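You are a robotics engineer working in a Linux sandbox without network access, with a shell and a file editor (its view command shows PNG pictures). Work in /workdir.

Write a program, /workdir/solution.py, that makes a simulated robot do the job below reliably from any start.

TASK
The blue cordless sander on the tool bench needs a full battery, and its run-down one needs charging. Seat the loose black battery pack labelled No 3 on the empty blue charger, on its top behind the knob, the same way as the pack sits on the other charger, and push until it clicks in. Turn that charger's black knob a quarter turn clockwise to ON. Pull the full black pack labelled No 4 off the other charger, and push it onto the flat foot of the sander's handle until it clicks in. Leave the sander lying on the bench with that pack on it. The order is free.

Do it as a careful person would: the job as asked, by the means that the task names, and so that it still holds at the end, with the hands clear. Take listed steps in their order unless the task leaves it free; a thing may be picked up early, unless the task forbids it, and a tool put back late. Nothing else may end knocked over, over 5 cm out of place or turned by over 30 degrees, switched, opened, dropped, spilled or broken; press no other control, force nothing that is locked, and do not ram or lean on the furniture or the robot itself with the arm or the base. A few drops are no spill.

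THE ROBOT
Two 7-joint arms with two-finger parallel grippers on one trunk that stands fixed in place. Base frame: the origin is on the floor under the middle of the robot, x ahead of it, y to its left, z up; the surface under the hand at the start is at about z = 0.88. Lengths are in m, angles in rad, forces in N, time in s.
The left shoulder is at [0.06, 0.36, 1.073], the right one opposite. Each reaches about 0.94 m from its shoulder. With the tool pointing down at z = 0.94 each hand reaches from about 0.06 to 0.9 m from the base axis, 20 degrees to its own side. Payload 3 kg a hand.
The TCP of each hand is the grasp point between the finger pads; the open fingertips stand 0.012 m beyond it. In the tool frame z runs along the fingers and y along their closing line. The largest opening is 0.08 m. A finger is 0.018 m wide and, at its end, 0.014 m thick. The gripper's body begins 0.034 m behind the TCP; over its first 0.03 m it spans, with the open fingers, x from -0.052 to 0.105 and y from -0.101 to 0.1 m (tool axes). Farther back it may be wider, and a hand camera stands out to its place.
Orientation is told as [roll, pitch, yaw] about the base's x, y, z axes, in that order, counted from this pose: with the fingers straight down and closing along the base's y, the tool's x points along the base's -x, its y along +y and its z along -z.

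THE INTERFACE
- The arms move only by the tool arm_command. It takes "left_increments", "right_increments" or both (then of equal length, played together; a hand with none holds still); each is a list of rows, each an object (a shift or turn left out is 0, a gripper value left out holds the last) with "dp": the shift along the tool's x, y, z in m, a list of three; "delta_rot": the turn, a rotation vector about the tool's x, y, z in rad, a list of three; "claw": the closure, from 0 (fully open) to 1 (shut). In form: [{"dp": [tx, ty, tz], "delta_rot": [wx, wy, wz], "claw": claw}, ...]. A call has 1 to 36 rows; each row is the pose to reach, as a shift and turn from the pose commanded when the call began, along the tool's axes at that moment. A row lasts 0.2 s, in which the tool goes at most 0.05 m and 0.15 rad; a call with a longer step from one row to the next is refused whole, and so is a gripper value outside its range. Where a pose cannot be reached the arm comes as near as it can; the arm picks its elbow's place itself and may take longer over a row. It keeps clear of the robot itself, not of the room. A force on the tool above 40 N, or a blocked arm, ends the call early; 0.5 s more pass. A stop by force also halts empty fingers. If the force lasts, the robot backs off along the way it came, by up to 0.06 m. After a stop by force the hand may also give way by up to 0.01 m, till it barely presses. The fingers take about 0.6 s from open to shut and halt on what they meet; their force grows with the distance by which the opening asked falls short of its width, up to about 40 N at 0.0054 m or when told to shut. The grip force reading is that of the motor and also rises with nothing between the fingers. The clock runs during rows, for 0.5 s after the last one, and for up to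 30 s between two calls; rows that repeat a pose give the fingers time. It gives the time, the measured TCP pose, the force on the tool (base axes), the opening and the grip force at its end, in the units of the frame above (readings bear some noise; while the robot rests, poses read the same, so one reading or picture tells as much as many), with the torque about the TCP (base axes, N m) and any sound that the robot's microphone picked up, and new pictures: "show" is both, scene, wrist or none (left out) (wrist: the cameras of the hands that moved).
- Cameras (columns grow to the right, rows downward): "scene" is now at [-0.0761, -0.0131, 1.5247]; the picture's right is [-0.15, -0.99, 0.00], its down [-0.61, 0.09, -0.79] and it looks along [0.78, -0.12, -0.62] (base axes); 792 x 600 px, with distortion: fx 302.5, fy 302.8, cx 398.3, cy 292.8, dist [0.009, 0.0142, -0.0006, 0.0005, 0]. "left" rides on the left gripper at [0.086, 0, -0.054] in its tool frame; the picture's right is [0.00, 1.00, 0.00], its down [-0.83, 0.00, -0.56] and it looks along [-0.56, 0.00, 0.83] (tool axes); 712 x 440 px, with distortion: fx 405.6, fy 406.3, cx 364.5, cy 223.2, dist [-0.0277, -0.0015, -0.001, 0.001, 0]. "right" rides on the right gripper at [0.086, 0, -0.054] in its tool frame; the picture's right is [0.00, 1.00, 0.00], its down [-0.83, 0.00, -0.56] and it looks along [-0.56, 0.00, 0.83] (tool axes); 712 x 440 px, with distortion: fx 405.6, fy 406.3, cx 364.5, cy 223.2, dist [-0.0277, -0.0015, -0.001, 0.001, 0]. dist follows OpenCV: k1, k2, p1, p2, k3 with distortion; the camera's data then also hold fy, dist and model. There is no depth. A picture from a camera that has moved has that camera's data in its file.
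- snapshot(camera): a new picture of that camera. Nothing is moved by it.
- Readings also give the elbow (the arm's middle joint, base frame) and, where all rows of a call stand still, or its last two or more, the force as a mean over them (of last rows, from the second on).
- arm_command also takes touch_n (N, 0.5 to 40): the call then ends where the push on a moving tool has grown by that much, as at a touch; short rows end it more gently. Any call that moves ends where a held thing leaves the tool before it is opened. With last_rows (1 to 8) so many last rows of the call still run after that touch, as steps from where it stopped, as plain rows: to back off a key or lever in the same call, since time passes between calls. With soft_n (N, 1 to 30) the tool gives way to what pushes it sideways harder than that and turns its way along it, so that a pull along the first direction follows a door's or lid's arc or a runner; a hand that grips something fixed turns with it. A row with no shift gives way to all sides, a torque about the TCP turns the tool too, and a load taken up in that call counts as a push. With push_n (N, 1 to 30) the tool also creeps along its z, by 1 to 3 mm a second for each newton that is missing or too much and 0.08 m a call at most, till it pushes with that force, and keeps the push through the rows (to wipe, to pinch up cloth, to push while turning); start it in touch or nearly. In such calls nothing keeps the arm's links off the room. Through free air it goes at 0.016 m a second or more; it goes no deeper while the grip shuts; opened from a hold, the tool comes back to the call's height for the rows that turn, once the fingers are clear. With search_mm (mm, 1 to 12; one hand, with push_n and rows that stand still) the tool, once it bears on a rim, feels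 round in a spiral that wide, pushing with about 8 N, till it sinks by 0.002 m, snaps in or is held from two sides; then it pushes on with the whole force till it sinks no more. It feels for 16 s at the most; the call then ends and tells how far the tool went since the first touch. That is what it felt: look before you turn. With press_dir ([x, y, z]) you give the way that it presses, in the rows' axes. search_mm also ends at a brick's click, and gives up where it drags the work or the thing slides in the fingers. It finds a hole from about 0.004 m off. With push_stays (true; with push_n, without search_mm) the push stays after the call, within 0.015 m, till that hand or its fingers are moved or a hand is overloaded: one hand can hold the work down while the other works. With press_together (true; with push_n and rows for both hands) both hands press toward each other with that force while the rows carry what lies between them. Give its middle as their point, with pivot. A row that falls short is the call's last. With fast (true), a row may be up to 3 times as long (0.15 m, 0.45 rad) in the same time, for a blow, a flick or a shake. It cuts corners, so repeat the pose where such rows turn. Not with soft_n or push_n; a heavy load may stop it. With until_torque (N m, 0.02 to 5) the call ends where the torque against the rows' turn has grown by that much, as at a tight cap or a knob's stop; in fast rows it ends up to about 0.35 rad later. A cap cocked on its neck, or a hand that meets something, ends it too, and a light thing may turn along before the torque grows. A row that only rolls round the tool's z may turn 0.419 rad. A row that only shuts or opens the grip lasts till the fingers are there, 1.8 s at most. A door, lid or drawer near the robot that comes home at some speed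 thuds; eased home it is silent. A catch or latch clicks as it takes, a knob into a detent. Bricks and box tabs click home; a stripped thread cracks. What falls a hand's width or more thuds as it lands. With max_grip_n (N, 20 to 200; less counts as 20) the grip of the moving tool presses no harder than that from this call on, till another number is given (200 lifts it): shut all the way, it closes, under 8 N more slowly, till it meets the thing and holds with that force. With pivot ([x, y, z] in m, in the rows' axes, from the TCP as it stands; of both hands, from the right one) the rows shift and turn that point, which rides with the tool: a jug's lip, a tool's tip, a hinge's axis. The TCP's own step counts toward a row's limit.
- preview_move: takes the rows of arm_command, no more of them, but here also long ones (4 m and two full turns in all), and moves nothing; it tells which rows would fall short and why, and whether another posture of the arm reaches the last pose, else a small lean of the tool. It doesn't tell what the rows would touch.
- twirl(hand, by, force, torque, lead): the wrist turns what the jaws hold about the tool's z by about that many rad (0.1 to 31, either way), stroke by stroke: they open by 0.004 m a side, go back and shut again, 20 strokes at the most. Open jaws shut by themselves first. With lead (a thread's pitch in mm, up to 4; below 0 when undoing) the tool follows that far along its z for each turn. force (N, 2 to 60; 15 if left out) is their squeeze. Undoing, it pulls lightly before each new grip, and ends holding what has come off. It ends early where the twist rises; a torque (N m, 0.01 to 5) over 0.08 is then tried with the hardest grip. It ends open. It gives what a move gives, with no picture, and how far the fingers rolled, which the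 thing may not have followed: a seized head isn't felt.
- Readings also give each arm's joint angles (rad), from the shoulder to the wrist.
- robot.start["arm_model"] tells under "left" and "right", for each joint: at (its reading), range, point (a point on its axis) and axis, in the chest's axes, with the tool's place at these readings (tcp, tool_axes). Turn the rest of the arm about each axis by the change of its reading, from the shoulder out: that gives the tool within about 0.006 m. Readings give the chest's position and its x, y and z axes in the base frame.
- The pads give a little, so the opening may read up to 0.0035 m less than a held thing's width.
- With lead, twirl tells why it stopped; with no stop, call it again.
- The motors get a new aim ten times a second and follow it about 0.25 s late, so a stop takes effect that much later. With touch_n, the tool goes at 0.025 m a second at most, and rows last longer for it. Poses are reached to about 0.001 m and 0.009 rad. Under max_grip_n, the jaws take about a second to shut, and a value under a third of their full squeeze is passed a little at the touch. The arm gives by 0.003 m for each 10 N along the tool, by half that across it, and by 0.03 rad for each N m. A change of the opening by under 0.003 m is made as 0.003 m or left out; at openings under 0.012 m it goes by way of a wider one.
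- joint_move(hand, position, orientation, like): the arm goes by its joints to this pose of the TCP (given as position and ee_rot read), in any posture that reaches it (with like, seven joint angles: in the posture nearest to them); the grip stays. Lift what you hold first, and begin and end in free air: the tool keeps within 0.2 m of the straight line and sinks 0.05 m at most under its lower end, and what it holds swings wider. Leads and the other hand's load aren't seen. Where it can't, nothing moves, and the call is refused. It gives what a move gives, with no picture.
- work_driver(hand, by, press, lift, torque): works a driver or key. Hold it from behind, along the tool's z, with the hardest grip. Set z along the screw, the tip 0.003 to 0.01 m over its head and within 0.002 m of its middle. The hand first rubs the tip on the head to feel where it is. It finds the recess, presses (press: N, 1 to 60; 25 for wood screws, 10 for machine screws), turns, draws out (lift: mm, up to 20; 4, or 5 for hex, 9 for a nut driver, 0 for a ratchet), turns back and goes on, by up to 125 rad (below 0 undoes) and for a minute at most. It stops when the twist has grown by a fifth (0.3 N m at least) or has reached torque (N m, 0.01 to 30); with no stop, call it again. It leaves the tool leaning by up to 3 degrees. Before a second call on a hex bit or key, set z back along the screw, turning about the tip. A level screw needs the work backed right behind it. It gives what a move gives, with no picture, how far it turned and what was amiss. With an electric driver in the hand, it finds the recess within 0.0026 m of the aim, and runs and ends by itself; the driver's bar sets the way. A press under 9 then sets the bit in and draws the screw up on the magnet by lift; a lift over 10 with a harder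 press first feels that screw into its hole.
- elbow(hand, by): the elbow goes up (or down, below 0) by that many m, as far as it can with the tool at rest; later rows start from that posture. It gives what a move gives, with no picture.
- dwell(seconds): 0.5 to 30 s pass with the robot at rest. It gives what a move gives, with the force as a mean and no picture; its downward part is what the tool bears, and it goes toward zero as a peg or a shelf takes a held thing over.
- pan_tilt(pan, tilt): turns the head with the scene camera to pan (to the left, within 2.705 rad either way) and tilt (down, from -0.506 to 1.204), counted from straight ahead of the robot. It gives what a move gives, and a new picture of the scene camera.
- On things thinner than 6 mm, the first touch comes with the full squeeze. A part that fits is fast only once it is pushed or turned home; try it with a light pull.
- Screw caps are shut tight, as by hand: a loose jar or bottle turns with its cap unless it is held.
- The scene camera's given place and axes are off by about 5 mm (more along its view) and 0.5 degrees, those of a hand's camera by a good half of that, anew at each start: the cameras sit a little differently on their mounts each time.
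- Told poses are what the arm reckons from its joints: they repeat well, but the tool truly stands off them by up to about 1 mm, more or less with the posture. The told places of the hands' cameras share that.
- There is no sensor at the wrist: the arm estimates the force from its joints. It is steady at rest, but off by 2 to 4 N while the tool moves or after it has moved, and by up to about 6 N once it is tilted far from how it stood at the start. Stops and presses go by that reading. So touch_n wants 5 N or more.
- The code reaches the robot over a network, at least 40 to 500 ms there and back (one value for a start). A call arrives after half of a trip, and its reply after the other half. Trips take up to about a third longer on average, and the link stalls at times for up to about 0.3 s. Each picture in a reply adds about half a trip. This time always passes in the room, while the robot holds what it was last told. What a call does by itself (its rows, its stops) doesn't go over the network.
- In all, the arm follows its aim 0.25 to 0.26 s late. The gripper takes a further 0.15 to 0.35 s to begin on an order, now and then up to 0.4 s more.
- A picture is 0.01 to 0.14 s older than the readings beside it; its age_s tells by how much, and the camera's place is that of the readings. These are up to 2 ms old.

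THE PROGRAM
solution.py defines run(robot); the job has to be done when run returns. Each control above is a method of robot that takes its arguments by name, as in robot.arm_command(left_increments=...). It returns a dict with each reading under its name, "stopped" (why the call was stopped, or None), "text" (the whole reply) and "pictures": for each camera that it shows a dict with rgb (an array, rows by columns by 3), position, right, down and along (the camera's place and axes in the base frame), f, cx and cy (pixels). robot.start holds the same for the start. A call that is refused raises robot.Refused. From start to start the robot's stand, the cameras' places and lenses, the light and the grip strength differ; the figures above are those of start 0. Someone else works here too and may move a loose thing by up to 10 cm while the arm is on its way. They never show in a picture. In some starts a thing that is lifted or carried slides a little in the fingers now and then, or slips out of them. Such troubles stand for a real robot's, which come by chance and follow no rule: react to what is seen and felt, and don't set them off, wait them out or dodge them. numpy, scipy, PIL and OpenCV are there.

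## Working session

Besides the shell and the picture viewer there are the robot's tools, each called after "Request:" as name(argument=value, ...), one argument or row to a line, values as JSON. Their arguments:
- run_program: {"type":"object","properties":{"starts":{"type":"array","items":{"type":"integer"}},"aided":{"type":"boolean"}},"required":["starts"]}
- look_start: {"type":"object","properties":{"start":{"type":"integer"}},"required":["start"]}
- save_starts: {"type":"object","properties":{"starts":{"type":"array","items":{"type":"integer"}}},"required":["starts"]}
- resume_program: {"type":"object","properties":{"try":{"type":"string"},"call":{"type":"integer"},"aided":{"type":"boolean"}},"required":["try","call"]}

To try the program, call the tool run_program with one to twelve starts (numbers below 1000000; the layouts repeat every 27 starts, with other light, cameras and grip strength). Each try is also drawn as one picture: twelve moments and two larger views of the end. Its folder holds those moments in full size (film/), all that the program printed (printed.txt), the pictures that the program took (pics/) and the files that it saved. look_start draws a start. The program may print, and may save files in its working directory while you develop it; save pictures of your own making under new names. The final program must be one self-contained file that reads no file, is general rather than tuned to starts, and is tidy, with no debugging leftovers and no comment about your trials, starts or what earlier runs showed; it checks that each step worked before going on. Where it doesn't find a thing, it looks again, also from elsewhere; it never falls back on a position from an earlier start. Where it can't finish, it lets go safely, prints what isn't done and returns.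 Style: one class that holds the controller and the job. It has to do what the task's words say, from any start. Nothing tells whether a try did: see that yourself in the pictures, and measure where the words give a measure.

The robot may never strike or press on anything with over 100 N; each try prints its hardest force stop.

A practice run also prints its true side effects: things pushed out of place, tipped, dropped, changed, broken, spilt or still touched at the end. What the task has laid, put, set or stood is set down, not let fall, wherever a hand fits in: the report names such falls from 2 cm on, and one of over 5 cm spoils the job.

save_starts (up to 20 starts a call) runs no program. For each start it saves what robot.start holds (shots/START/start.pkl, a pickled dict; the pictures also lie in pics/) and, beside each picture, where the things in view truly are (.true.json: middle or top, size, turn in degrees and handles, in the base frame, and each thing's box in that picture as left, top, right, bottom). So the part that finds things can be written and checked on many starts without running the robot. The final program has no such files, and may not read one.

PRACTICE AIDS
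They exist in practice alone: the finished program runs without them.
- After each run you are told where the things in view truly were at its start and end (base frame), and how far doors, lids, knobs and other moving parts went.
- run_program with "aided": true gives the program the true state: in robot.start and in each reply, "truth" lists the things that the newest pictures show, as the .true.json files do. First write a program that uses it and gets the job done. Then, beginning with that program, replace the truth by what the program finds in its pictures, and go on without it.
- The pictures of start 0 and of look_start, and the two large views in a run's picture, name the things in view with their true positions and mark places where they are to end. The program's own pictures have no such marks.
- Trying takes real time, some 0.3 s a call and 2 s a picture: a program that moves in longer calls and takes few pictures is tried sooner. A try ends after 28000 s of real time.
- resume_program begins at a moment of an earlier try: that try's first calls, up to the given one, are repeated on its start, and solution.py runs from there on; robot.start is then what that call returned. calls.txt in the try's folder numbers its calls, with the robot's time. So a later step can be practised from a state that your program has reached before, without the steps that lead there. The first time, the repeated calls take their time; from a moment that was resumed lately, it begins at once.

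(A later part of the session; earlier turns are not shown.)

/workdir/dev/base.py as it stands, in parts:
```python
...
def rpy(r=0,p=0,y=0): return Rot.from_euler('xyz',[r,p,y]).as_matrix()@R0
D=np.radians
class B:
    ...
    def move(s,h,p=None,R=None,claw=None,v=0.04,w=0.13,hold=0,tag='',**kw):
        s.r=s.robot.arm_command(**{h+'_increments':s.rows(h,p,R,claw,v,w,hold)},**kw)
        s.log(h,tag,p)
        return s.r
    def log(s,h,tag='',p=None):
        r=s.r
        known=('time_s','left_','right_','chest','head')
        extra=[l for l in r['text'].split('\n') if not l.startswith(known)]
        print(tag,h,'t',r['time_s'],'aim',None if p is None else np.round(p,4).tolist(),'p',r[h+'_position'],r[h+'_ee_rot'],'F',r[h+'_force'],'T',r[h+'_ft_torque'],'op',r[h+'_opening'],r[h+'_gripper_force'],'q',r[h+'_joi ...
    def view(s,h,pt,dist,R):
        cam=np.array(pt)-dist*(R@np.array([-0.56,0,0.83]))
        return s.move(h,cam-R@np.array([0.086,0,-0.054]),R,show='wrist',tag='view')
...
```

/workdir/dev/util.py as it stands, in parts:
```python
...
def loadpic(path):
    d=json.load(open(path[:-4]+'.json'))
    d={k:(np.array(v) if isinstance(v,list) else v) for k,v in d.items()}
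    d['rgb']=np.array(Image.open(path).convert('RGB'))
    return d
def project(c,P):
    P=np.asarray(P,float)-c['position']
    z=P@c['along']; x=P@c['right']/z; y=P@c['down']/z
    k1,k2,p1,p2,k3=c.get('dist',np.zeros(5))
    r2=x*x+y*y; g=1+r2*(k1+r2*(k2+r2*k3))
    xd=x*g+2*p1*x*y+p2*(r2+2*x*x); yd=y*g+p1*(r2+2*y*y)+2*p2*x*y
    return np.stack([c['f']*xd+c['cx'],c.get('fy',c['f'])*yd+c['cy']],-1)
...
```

View /tmp/m.jpg

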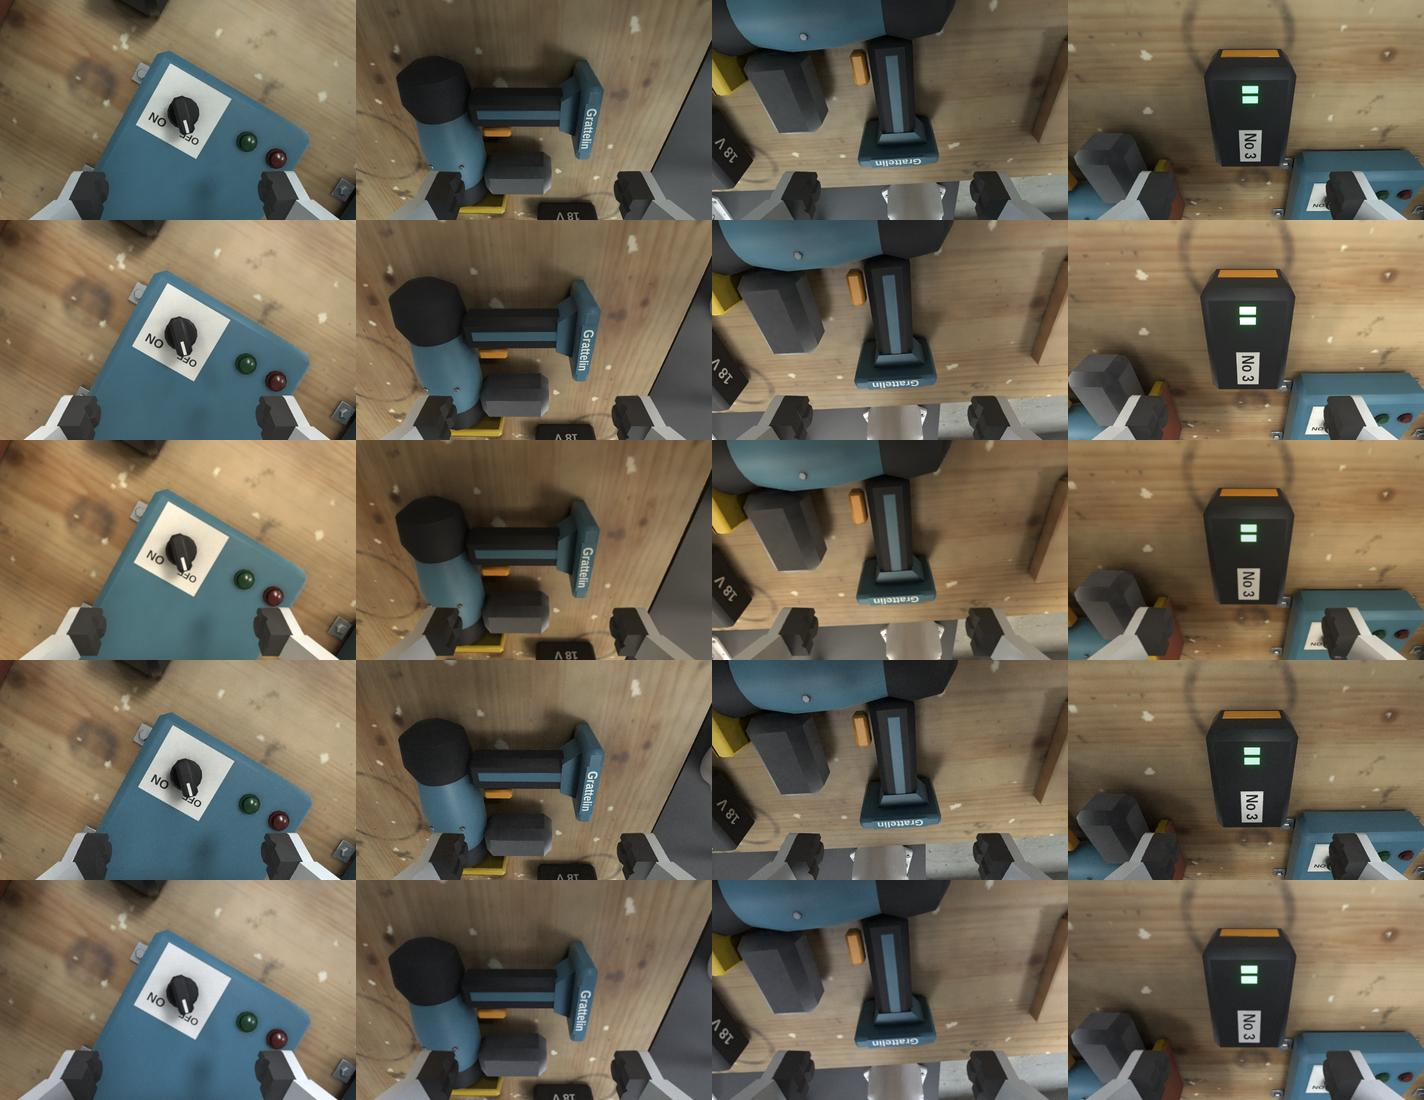

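```bash
cd /workdir; cat > dev/v0.py <<'E'
import itertools
from types import SimpleNamespace
import cv2
import numpy as np
from scipy.optimize import least_squares
from scipy.spatial.transform import Rotation
from scipy.special import expit
inv=np.linalg.inv
def pose(position=(0,0,0), axes=np.eye(3)):
    T=np.eye(4); T[:3,:3]=axes; T[:3,3]=position; return T
def step(v): return pose(v[:3], Rotation.from_rotvec(v[3:]).as_matrix())
def flat(x,y,z,yaw): return step([x,y,z,0,0,yaw])
def carry(T,p): return np.asarray(p,float)@T[:3,:3].T+T[:3,3]
def make_view(pic,cast=(0,0)):
    K=np.array([[pic['f'],0,pic['cx']],[0,pic.get('fy',pic['f']),pic['cy']],[0,0,1.]])
    rgb=cv2.undistort(np.asarray(pic['rgb'],np.float32),K,np.asarray(pic['dist'],float))
    r,g,b=np.log(cv2.GaussianBlur(rgb,(0,0),1.0)+6).transpose(2,0,1)
    light=(r+g+b)/3; warm=r-b-cast[0]; green=g-(r+b)/2-cast[1]
    grey=expit((0.22-abs(warm))/0.05)
    paints={'light':light/1.2,'blue':expit((-warm-0.2)/0.06),'black':grey*expit((np.log(110)-light)/0.12),
      'orange':expit((warm-1.0)/0.1)}
    cam=pose(pic['position'],Rotation.from_matrix(np.stack([pic['right'],pic['down'],pic['along']],1)).as_matrix())
    return SimpleNamespace(K=K,cam=cam,paints=paints,rgb=rgb,warm=warm,green=green,light=light)
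def pixels(view,local): return local[...,:2]/local[...,2:]*view.K[[0,1],[0,1]]+view.K[:2,2]
def edge_points(view,shapes,seen_from,reach):
    found=[]
    for corners,normal,paint in shapes:
        local=carry(seen_from,corners)
        if local[:,2].min()<0.01: continue
        if normal is not None:
            mid=local.mean(0)
            if (seen_from[:3,:3]@normal)@mid>-0.25*np.linalg.norm(mid): continue
        uv=pixels(view,local)
        ring=cv2.convexHull(uv.astype(np.float32),returnPoints=False)[:,0]
        for i,j in zip(ring,np.roll(ring,-1)):
            d=uv[j]-uv[i]; n=np.linalg.norm(d)
            if n<6: continue
            k=int(np.clip(n/6,1,25)); t=((np.arange(k)+0.5)/k*0.9+0.05)[:,None]
            P=corners[i]+t*(corners[j]-corners[i]); L=carry(seen_from,P); q=pixels(view,L)
            out=np.array([d[1],-d[0]])/n
            h,w=view.light.shape
            ok=(q[:,0]>4)&(q[:,0]<w-5)&(q[:,1]>4)&(q[:,1]<h-5)
            if not ok.any(): continue
            P,L,q=P[ok],L[ok],q[ok]
            scale=L[:,2]/view.K[0,0]
            r=np.clip(reach/scale,2,80); m=int(r.max())+3
            s=np.arange(-m,m+1.)
            xy=(q[:,None]+s[:,None]*out).astype(np.float32)
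            prof=cv2.remap(view.paints[paint],xy[...,0],xy[...,1],cv2.INTER_LINEAR,borderMode=cv2.BORDER_REPLICATE)
            fall=prof[:,:-4]+prof[:,1:-3]-prof[:,3:-1]-prof[:,4:]; s=s[2:-2]
            best=np.clip(np.argmax(fall*np.exp(-0.5*(s/r[:,None])**2)*(abs(s)<=r[:,None]),1),1,len(s)-2)
            a,b,c=(fall[np.arange(len(P)),best+o] for o in(-1,0,1))
            at=s[best]+np.clip(0.5*(a-c)/np.minimum(a-2*b+c,-1e-6),-1,1)
            found.append(np.c_[P,np.tile(out,(len(P),1)),q@out+at,scale,np.clip(b/0.6,0,1)**2])
    return np.vstack(found) if found else np.zeros((0,8))
def misses(view,edges,seen_from):
    return (np.sum(pixels(view,carry(seen_from,edges[:,:3]))*edges[:,3:5],1)-edges[:,5])*edges[:,6]
def fit(views,shapes,place,spread,reaches):
    x=np.zeros(len(spread)); spread=np.array(spread)
    for reach in reaches:
        E=[edge_points(v,shapes,place(x*spread,v),reach) for v in views]
        def cost(x):
            e=np.concatenate([misses(v,e,place(x*spread,v)) for v,e in zip(views,E)])/(reach/3)
            return np.r_[np.sign(e)*np.sqrt(w*np.log1p(e*e)),0.3*x]
        w=np.concatenate([e[:,7] for e in E])
        x=least_squares(cost,x,max_nfev=12).x
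    e=[misses(v,e,place(x*spread,v)) for v,e in zip(views,E)]
    return x*spread,[(round(float(np.mean((abs(a)<0.001)*(b[:,7]>0.3))),2),round(float(np.median(abs(a)))*1e3,2)) if len(a) else None for a,b in zip(e,E)]
def rect(c,u,v):
    c,u,v=(np.array(a,float) for a in(c,u,v)); n=np.cross(u,v)
    return np.array([c+i*u+j*v for i in(-1,1) for j in(-1,1)]),n/np.linalg.norm(n)
E
cat > dev/t1.py <<'E'
import sys; sys.path.insert(0,'dev')
from util import loadpic,glob,pickle
from v0 import *
np.set_printoptions(suppress=True,precision=2,linewidth=200)
PLATE=[(*rect((0,0,0),(0.03,0,0),(0,0.03,0)),'light')]
cal={}
for s in (0,1,2,7,9,11):
  for h in('right','left'):
    y=[-0.03,0.07,0.02][s%3]+(0.26 if h=='left' else 0)-0.035
    V=[make_view(loadpic(f)) for f in sorted(glob.glob(f'data/s{s}/*_{h}.png'))[1:6]]
    T=flat(0.54,y,0.93,0)
    x,q=fit(V,PLATE,lambda x,v: inv(v.cam@step(x[4:]))@T@flat(*x[:4]),[0.01,0.01,0.01,0.05]+[0.003]*3+[0.006]*3,[0.008,0.004,0.002,0.0015])
    print(s,h,'plate',x[:4]*1e3,'cam',x[4:]*1e3,q); cal[s,h]=x[4:]
pickle.dump(cal,open('data/cal.pkl','wb'))
E
time python3 dev/t1.py
```

```text
0 right plate [ 1.47 -0.77 -0.12  2.54] cam [ 2.14  1.69 -3.23 -0.12  0.36 -5.  ] [(1.0, 0.14), (0.93, 0.08), (1.0, 0.04), (0.86, 0.07), (0.92, 0.18)]
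0 left plate [-0.95  0.05 -1.35  0.  ] cam [-3.5   0.81  3.63  8.27  1.49  2.67] [(1.0, 0.15), (0.93, 0.04), (1.0, 0.02), (0.86, 0.15), (1.0, 0.12)]
1 right plate [ 0.66 -1.36 -1.89  2.53] cam [-1.12 -1.6   0.03 -2.42  3.79  0.27] [(1.0, 0.11), (0.93, 0.19), (1.0, 0.1), (0.88, 0.19), (0.9, 0.1)]
1 left plate [-0.32  0.1   0.42  0.33] cam [-0.47  1.4   1.36  1.13  1.09  0.8 ] [(1.0, 0.17), (0.92, 0.08), (1.0, 0.07), (0.86, 0.04), (1.0, 0.07)]
2 right plate [ 0.22 -0.71 -1.59  3.35] cam [ 0.96 -2.68  3.88 -1.74  5.2  -2.55] [(1.0, 0.05), (0.95, 0.08), (1.0, 0.02), (0.88, 0.06), (0.9, 0.12)]
2 left plate [-0.18  0.22  0.05  0.38] cam [-1.93  3.45 10.47  4.92  5.57  2.25] [(1.0, 0.15), (0.92, 0.06), (1.0, 0.04), (0.87, 0.11), (1.0, 0.13)]
7 right plate [ 0.83 -1.1  -1.6  -1.74] cam [ 1.53  0.37 -1.67 -3.62 -2.39  1.11] [(1.0, 0.22), (0.93, 0.15), (1.0, 0.07), (0.88, 0.09), (0.9, 0.16)]
7 left plate [-0.11 -0.19  0.53  7.68] cam [-2.58  3.47 -2.27 12.82  6.43 -4.94] [(1.0, 0.17), (0.93, 0.37), (1.0, 0.3), (0.86, 0.24), (1.0, 0.18)]
9 right plate [ 1.2  -0.68 -0.94 -0.44] cam [-1.93 -1.76 -0.62 -0.39 -1.18  0.08] [(1.0, 0.3), (0.93, 0.06), (1.0, 0.06), (0.88, 0.07), (0.9, 0.05)]
9 left plate [ 0.2   0.43 -0.59  2.08] cam [-1.29  0.42  1.72  7.6  -2.73  0.57] [(1.0, 0.2), (0.95, 0.12), (1.0, 0.07), (0.88, 0.21), (1.0, 0.09)]
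11 right plate [-0.79  1.96  0.08  0.99] cam [ 1.65  0.55  1.28  1.31  2.39 -1.07] [(1.0, 0.29), (0.93, 0.14), (1.0, 0.07), (0.88, 0.15), (0.9, 0.21)]
11 left plate [ 0.48  0.13 -0.29  0.01] cam [-0.8  -2.75 -2.24  3.3   0.69  2.47] [(1.0, 0.11), (0.9, 0.09), (1.0, 0.07), (0.86, 0.06), (1.0, 0.07)]
real	0m4.770s
user	0m4.574s
sys	0m0.551s
```

```bash
cd /workdir
cat > /tmp/a.py <<'E'
import sys; sys.path.insert(0,'dev')
from util import loadpic,glob,pickle,Image
from v0 import *
cal=pickle.load(open('data/cal.pkl','rb'))
s=0; off=np.array([1.47,-0.77,-0.12])*1e-3
fs=sorted(glob.glob(f'data/s{s}/*_right.png'))
def face(f,c,u,v,hu,hv,res=0.00025):
    V=make_view(loadpic(f)); C=inv(V.cam@step(cal[s,'right']))
    a,b=np.meshgrid(np.arange(-hu,hu,res),np.arange(hv,-hv,-res))
    P=np.array(c)+off+a[...,None]*np.array(u)+b[...,None]*np.array(v)
    uv=pixels(V,carry(C,P)).astype(np.float32)
    im=cv2.remap(V.rgb,uv[...,0],uv[...,1],cv2.INTER_CUBIC); im=(255*np.clip(im/255,0,1)**0.55).astype(np.uint8)
    ov=im.copy()
    for k in range(-12,13):
        col=(255,0,0) if k==0 else (255,255,255)
        q=int(round((hu+k*0.01)/res)); cv2.line(ov,(q,0),(q,2000),col,1)
        q=int(round((hv+k*0.01)/res)); cv2.line(ov,(0,q),(2000,q),col,1)
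    return cv2.addWeighted(im,0.75,ov,0.25,0)
X,Y,Z=np.eye(3); c=np.array([0.42,-0.17,0.9097])
ims=[face(fs[13],c+0.03*Z,-X,-Y,0.06,0.045),face(fs[14],c+0.036*Y,-X,Z,0.06,0.045),face(fs[15],c-0.055*X,-Y,Z,0.06,0.045),
face(fs[11],c-0.036*Y,X,Z,0.06,0.045),face(fs[10],c+0.055*X,Y,Z,0.06,0.045),face(fs[7],[0.416,-0.442,0.952],X,Y,0.06,0.045*1.0),
face(fs[6],[0.486,-0.442,0.932],X,Y,0.096,0.072,0.0004),face(fs[7],[0.486,-0.442,0.932],X,Y,0.096,0.072,0.0004),face(fs[8],[0.486,-0.442,0.932],X,Y,0.096,0.072,0.0004)]
ims=[i[:360,:480] for i in ims]
Image.fromarray(np.vstack([np.hstack(ims[i*3:i*3+3]) for i in range(3)])).save('/tmp/m.jpg',quality=92)
E
python3 /tmp/a.py
```

```text
(no output)
```

View /tmp/m.jpg

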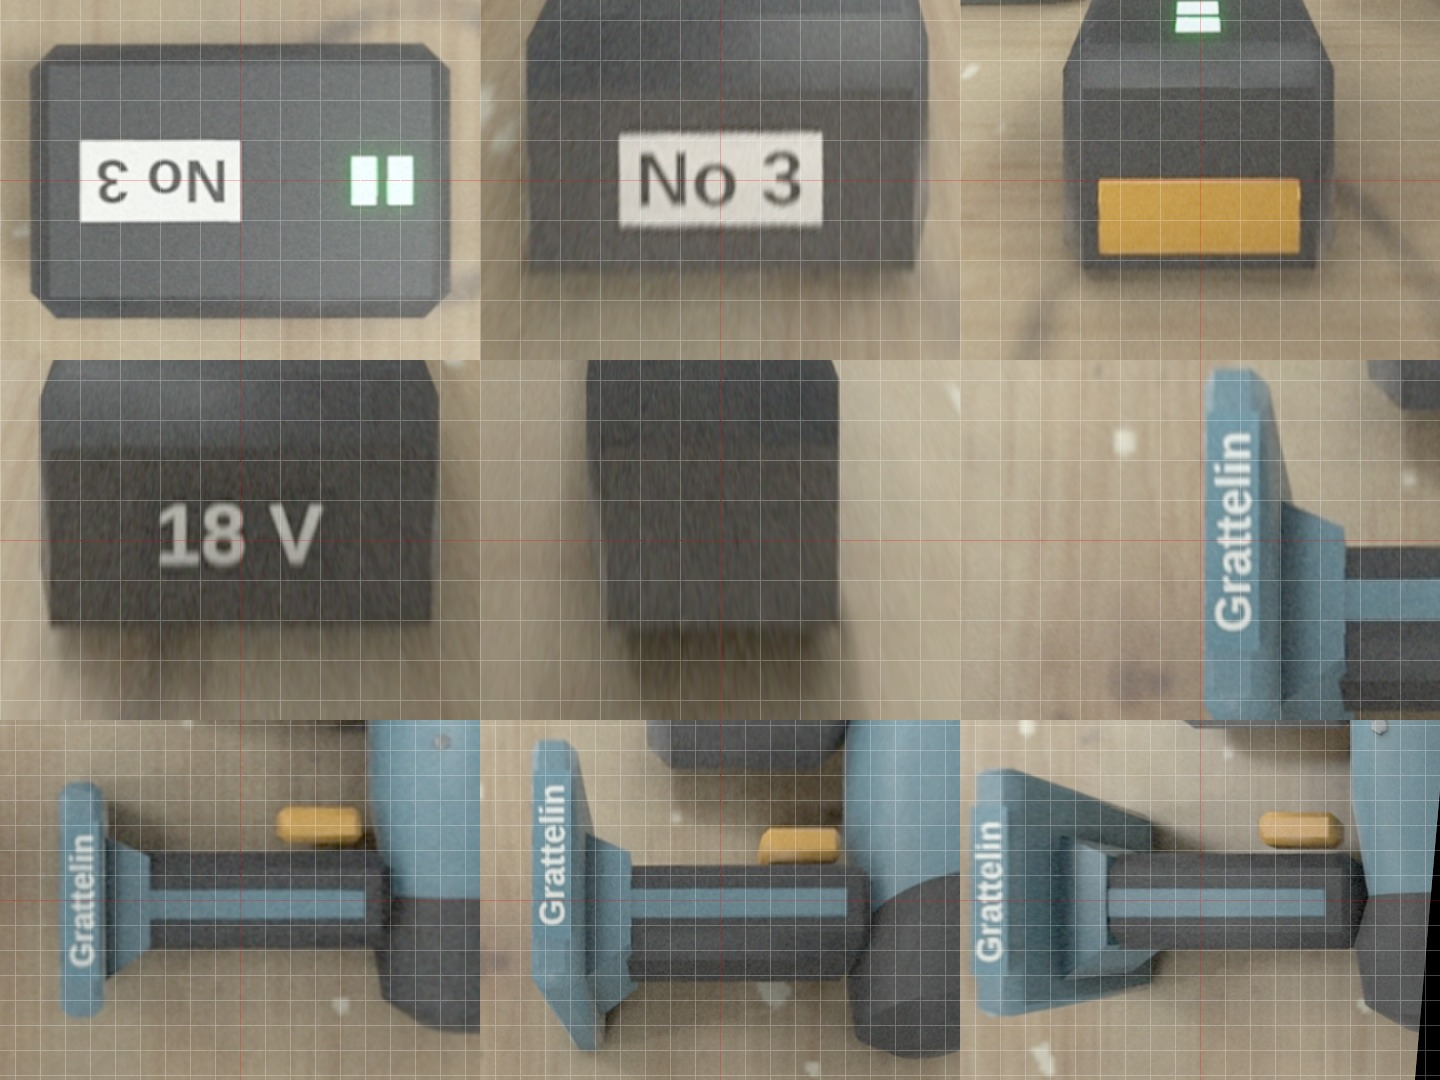

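```bash
cd /workdir
cat > dev/e7.py <<'E'
def run(robot):
    b=B(robot); h='right'
    out=[]
    import io,contextlib
    with contextlib.redirect_stdout(io.StringIO()):
      for name,offs in (('x',[(d,0,0) for d in(16,12,10,8,6,4,2)]),('y',[(0,d,0) for d in(16,12,10,8,6,4,2)]),('yaw',[(0,0,d) for d in(25,20,15,10,7,4)])):
        for dx,dy,a in offs:
            R=rpy(0,0,D(-90+a)); p=np.array([0.63+dx/1e3,-0.03+dy/1e3,0.975])
            b.move(h,p,R,v=0.01); b.move(h,p,R,v=0.01)
            b.move(h,p-[0,0,0.03],R,v=0.002,touch_n=32)
            snap='snap' in b.r['text']
            out.append((name,dx,dy,a,snap,b.r[h+'_position'],b.r[h+'_force']))
            if snap:
                b.move(h,p+[0,0,0.02],R,v=0.002); out.append(('pop' in b.r['text'],b.r['stopped']))
                break
    for o in out: print(o)
    r=robot.preview_move(right_increments=[{'dp':[0,0,-0.1]},{'dp':[0,0,-0.1],'delta_rot':[0,0,1.2]},{'dp':[0,0.6,-0.1]}]); print(r)
    r=robot.preview_move(right_increments=[{'dp':[0,0,-0.1]},{'dp':[0,0,-0.1],'delta_rot':[0,0,-1.2]}]); print(r)
E
cat dev/base.py dev/e7.py > solution.py
```

```text
(no output)
```

Request:
resume_program(
  try="003_start0",
  call=7,
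)

```text
start 0: the program ran to its end; ended at 125 s after 48 calls; force stops 0; side effects: battery is still touched; picture: runs/008_start0/film.png
truly, at the start (base frame, m): right battery charger middle [0.75, -0.03, 1.055], turned -90.0 degrees; right battery charger switch middle [0.54, -0.065, 0.945], turned to 0.0 degrees (shut 0.0, open 90.0); left battery charger middle [0.75, 0.23, 1.055], turned -90.0 degrees; cordless sander middle [0.528, -0.39, 0.916], turned -90.0 degrees
truly, at the end (base frame, m): right battery charger middle [0.75, -0.03, 1.055], turned -90.0 degrees; right battery charger switch middle [0.54, -0.065, 0.945], turned to 0.0 degrees (shut 0.0, open 90.0); left battery charger middle [0.75, 0.23, 1.055], turned -90.0 degrees; cordless sander middle [0.528, -0.39, 0.916], turned -90.0 degrees; battery pack middle [0.629, -0.032, 0.988], turned -65.0 degrees; left battery charger switch middle [0.54, 0.195, 0.945], turned to 90.0 degrees (shut 0.0, open 90.0); drivers drawer middle [0.524, 0.0, 0.751], slid to 0.0 (shut 0.0, open 0.337); battery pack middle [0.63, 0.23, 0.96], turned -90.0 degrees; cordless sander trigger middle [0.522, -0.411, 0.916], slid to -0.0 (shut 0.0, open 0.006)
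truly, parts that move: right battery charger switch turns from 0 (shut) to 90 (open) degrees: 0 at the start, 0 to 0 on the way, 0 at the end; cordless sander trigger slides from 0 (shut) to 6 (open) mm: -0 at the start, -0 to -0 on the way, -0 at the end; drivers drawer slides from 0 (shut) to 337 (open) mm: 0 at the start, 0 to 0 on the way, 0 at the end; left battery charger switch turns from 0 (shut) to 90 (open) degrees: 90 at the start, 90 to 90 on the way, 90 at the end; spanners drawer slides from 0 (shut) to 337 (open) mm: 0 at the start, 0 to 0 on the way, 0 at the end
('x', 16, 0, 0, False, [0.6489, -0.0296, 0.9617], [-0.6, 0.0, -3.7])
('x', 12, 0, 0, False, [0.6436, -0.0301, 0.9598], [-0.8, -0.6, -2.7])
('x', 10, 0, 0, False, [0.642, -0.029, 0.9588], [-2.0, -0.8, 20.0])
('x', 8, 0, 0, False, [0.6392, -0.029, 0.957], [-6.2, -1.1, 17.5])
('x', 6, 0, 0, False, [0.637, -0.0294, 0.9552], [3.2, 1.1, 12.9])
('x', 4, 0, 0, False, [0.6351, -0.0288, 0.9547], [-4.3, -1.8, 12.3])
('x', 2, 0, 0, False, [0.6336, -0.0299, 0.9549], [-4.9, -2.7, 17.5])
('y', 0, 16, 0, False, [0.6308, -0.0131, 0.9549], [1.4, -0.3, 7.3])
('y', 0, 12, 0, False, [0.6299, -0.0175, 0.955], [-0.4, 0.4, 13.8])
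('y', 0, 10, 0, False, [0.6298, -0.0196, 0.955], [2.0, -1.2, 9.8])
('y', 0, 8, 0, False, [0.6308, -0.0211, 0.9551], [-5.8, -1.5, 12.9])
('y', 0, 6, 0, False, [0.6308, -0.0237, 0.9548], [-6.6, -1.6, 13.7])
('y', 0, 4, 0, False, [0.6314, -0.0247, 0.9549], [-7.0, -2.7, 17.4])
('y', 0, 2, 0, False, [0.6307, -0.0281, 0.9572], [-6.5, -6.4, 15.8])
('yaw', 0, 0, 25, True, [0.6301, -0.029, 0.9561], [-4.8, -2.1, 13.1])
(True, None)
{'stopped': None, 'text': 'right hand would fall short: row 2, 3 (row 2: joint 7 at its end (1 is at the shoulder); short by 0.0 m and 0.157 rad; no clear posture reaches the last pose from here)', 'right hand would fall short': 'row 2, 3 (row 2: joint 7 at its end (1 is at the shoulder); short by 0.0 m and 0.157 rad; no clear posture reaches the last pose from here)', 'pictures': {}}
{'stopped': None, 'text': 'every row is in reach', 'every row is in reach': '', 'pictures': {}}
```

```bash
cd /workdir
cat > dev/e7.py <<'E'
def run(robot):
    b=B(robot); h='right'
    out=[]
    import io,contextlib
    def tr(): 
        r=robot.snapshot(camera='right')
        return [t['centre'] for t in r['truth'] if t['name']=='battery pack' and t['centre'][1]<0.1]
    with contextlib.redirect_stdout(io.StringIO()):
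      for name,offs in (('x',[(d,0,0) for d in(7,6,5,4,3,2,1)]),('y',[(0,d,0) for d in(-7,-6,-5,-4,-3,-2,-1)])):
        for dx,dy,a in offs:
            R=rpy(0,0,D(-88)); p=np.array([0.63+dx/1e3,-0.03+dy/1e3,0.975])
            b.move(h,p+[0,0,0.01],R,v=0.01); b.move(h,p,R,v=0.01); b.move(h,p,R,v=0.01)
            b.move(h,p-[0,0,0.03],R,v=0.002,touch_n=6)
            p1=b.r[h+'_position']; snap='snap' in b.r['text']; t1=tr()
            b.r=robot.arm_command(right_increments=[{'dp':[0,0,0.002*(i+1)]} for i in range(7)]+[{'dp':[0,0,0.014]}]*2)
            snap|='snap' in b.r['text']
            out.append((dx,dy,snap,p1,t1,b.r[h+'_position'],b.r[h+'_force']))
            b.r=robot.arm_command(right_increments=[{'dp':[0,0,-0.002*(i+1)]} for i in range(18 if snap else 8)])
            if snap:
                out.append(('pop' in b.r['text'],b.r['stopped']))
                break
    for o in out: print(o)
E
cat dev/base.py dev/e7.py > solution.py
```

```text
(no output)
```

Request:
resume_program(
  try="003_start0",
  call=7,
  aided=true,
)

```text
start 0: the program ran to its end; ended at 182 s after 91 calls; force stops 5, the hardest at 40 N; side effects: battery is still touched; picture: runs/009_start0/film.png
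truly, at the start (base frame, m): right battery charger middle [0.75, -0.03, 1.055], turned -90.0 degrees; right battery charger switch middle [0.54, -0.065, 0.945], turned to 0.0 degrees (shut 0.0, open 90.0); left battery charger middle [0.75, 0.23, 1.055], turned -90.0 degrees; cordless sander middle [0.528, -0.39, 0.916], turned -90.0 degrees
truly, at the end (base frame, m): right battery charger middle [0.75, -0.03, 1.055], turned -90.0 degrees; right battery charger switch middle [0.54, -0.065, 0.945], turned to 0.0 degrees (shut 0.0, open 90.0); left battery charger middle [0.75, 0.23, 1.055], turned -90.0 degrees; cordless sander middle [0.528, -0.39, 0.916], turned -90.0 degrees; battery pack middle [0.63, -0.033, 0.983], turned -88.0 degrees; left battery charger switch middle [0.54, 0.195, 0.945], turned to 90.0 degrees (shut 0.0, open 90.0); drivers drawer middle [0.524, 0.0, 0.751], slid to 0.0 (shut 0.0, open 0.337); battery pack middle [0.63, 0.23, 0.96], turned -90.0 degrees; cordless sander trigger middle [0.522, -0.411, 0.916], slid to -0.0 (shut 0.0, open 0.006)
truly, parts that move: right battery charger switch turns from 0 (shut) to 90 (open) degrees: 0 at the start, 0 to 0 on the way, 0 at the end; left battery charger switch turns from 0 (shut) to 90 (open) degrees: 90 at the start, 90 to 90 on the way, 90 at the end; drivers drawer slides from 0 (shut) to 337 (open) mm: 0 at the start, 0 to 0 on the way, 0 at the end; cordless sander trigger slides from 0 (shut) to 6 (open) mm: -0 at the start, -0 to -0 on the way, -0 at the end
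(7, 0, False, [0.6377, -0.0304, 0.9644], [[0.637, -0.03, 0.959]], [0.6384, -0.0292, 0.9624], [2.7, -0.7, 15.1])
(6, 0, False, [0.6364, -0.0302, 0.9619], [[0.636, -0.03, 0.96]], [0.6381, -0.0291, 0.9606], [2.8, 0.3, 18.2])
(5, 0, False, [0.6349, -0.0302, 0.9597], [[0.635, -0.03, 0.959]], [0.6362, -0.0294, 0.9569], [-5.0, -1.8, 16.6])
(4, 0, False, [0.6349, -0.0295, 0.956], [[0.634, -0.03, 0.959]], [0.6367, -0.0295, 0.9548], [0.8, 0.3, 0.1])
(3, 0, False, [0.6338, -0.0301, 0.9549], [[0.633, -0.031, 0.959]], [0.6355, -0.0294, 0.9548], [-1.0, 0.9, -1.0])
(2, 0, False, [0.6309, -0.0295, 0.9583], [[0.631, -0.03, 0.963]], [0.6311, -0.0293, 0.9565], [-8.5, -4.4, 14.2])
(1, 0, True, [0.6308, -0.0297, 0.957], [[0.63, -0.03, 0.962]], [0.6305, -0.0295, 0.9559], [-9.3, -5.2, 25.0])
(True, None)
(0, -7, False, [0.63, -0.0366, 0.9554], [[0.63, -0.037, 0.959]], [0.6318, -0.0362, 0.9548], [-0.1, 1.5, -4.0])
(0, -6, False, [0.6307, -0.0356, 0.9549], [[0.63, -0.036, 0.959]], [0.6314, -0.0348, 0.9547], [2.5, 2.4, 16.5])
(0, -5, False, [0.6308, -0.0348, 0.9549], [[0.63, -0.035, 0.959]], [0.6318, -0.0339, 0.9547], [-1.9, -5.2, 18.7])
(0, -4, False, [0.6295, -0.0338, 0.9547], [[0.629, -0.035, 0.959]], [0.6302, -0.0334, 0.9546], [0.7, 0.8, -1.0])
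(0, -3, False, [0.6297, -0.0329, 0.955], [[0.629, -0.034, 0.959]], [0.6304, -0.0323, 0.9549], [-0.7, -1.2, -1.5])
(0, -2, True, [0.6307, -0.0316, 0.9575], [[0.63, -0.033, 0.962]], [0.6305, -0.0286, 0.9557], [1.6, 4.8, 15.0])
(True, None)
```

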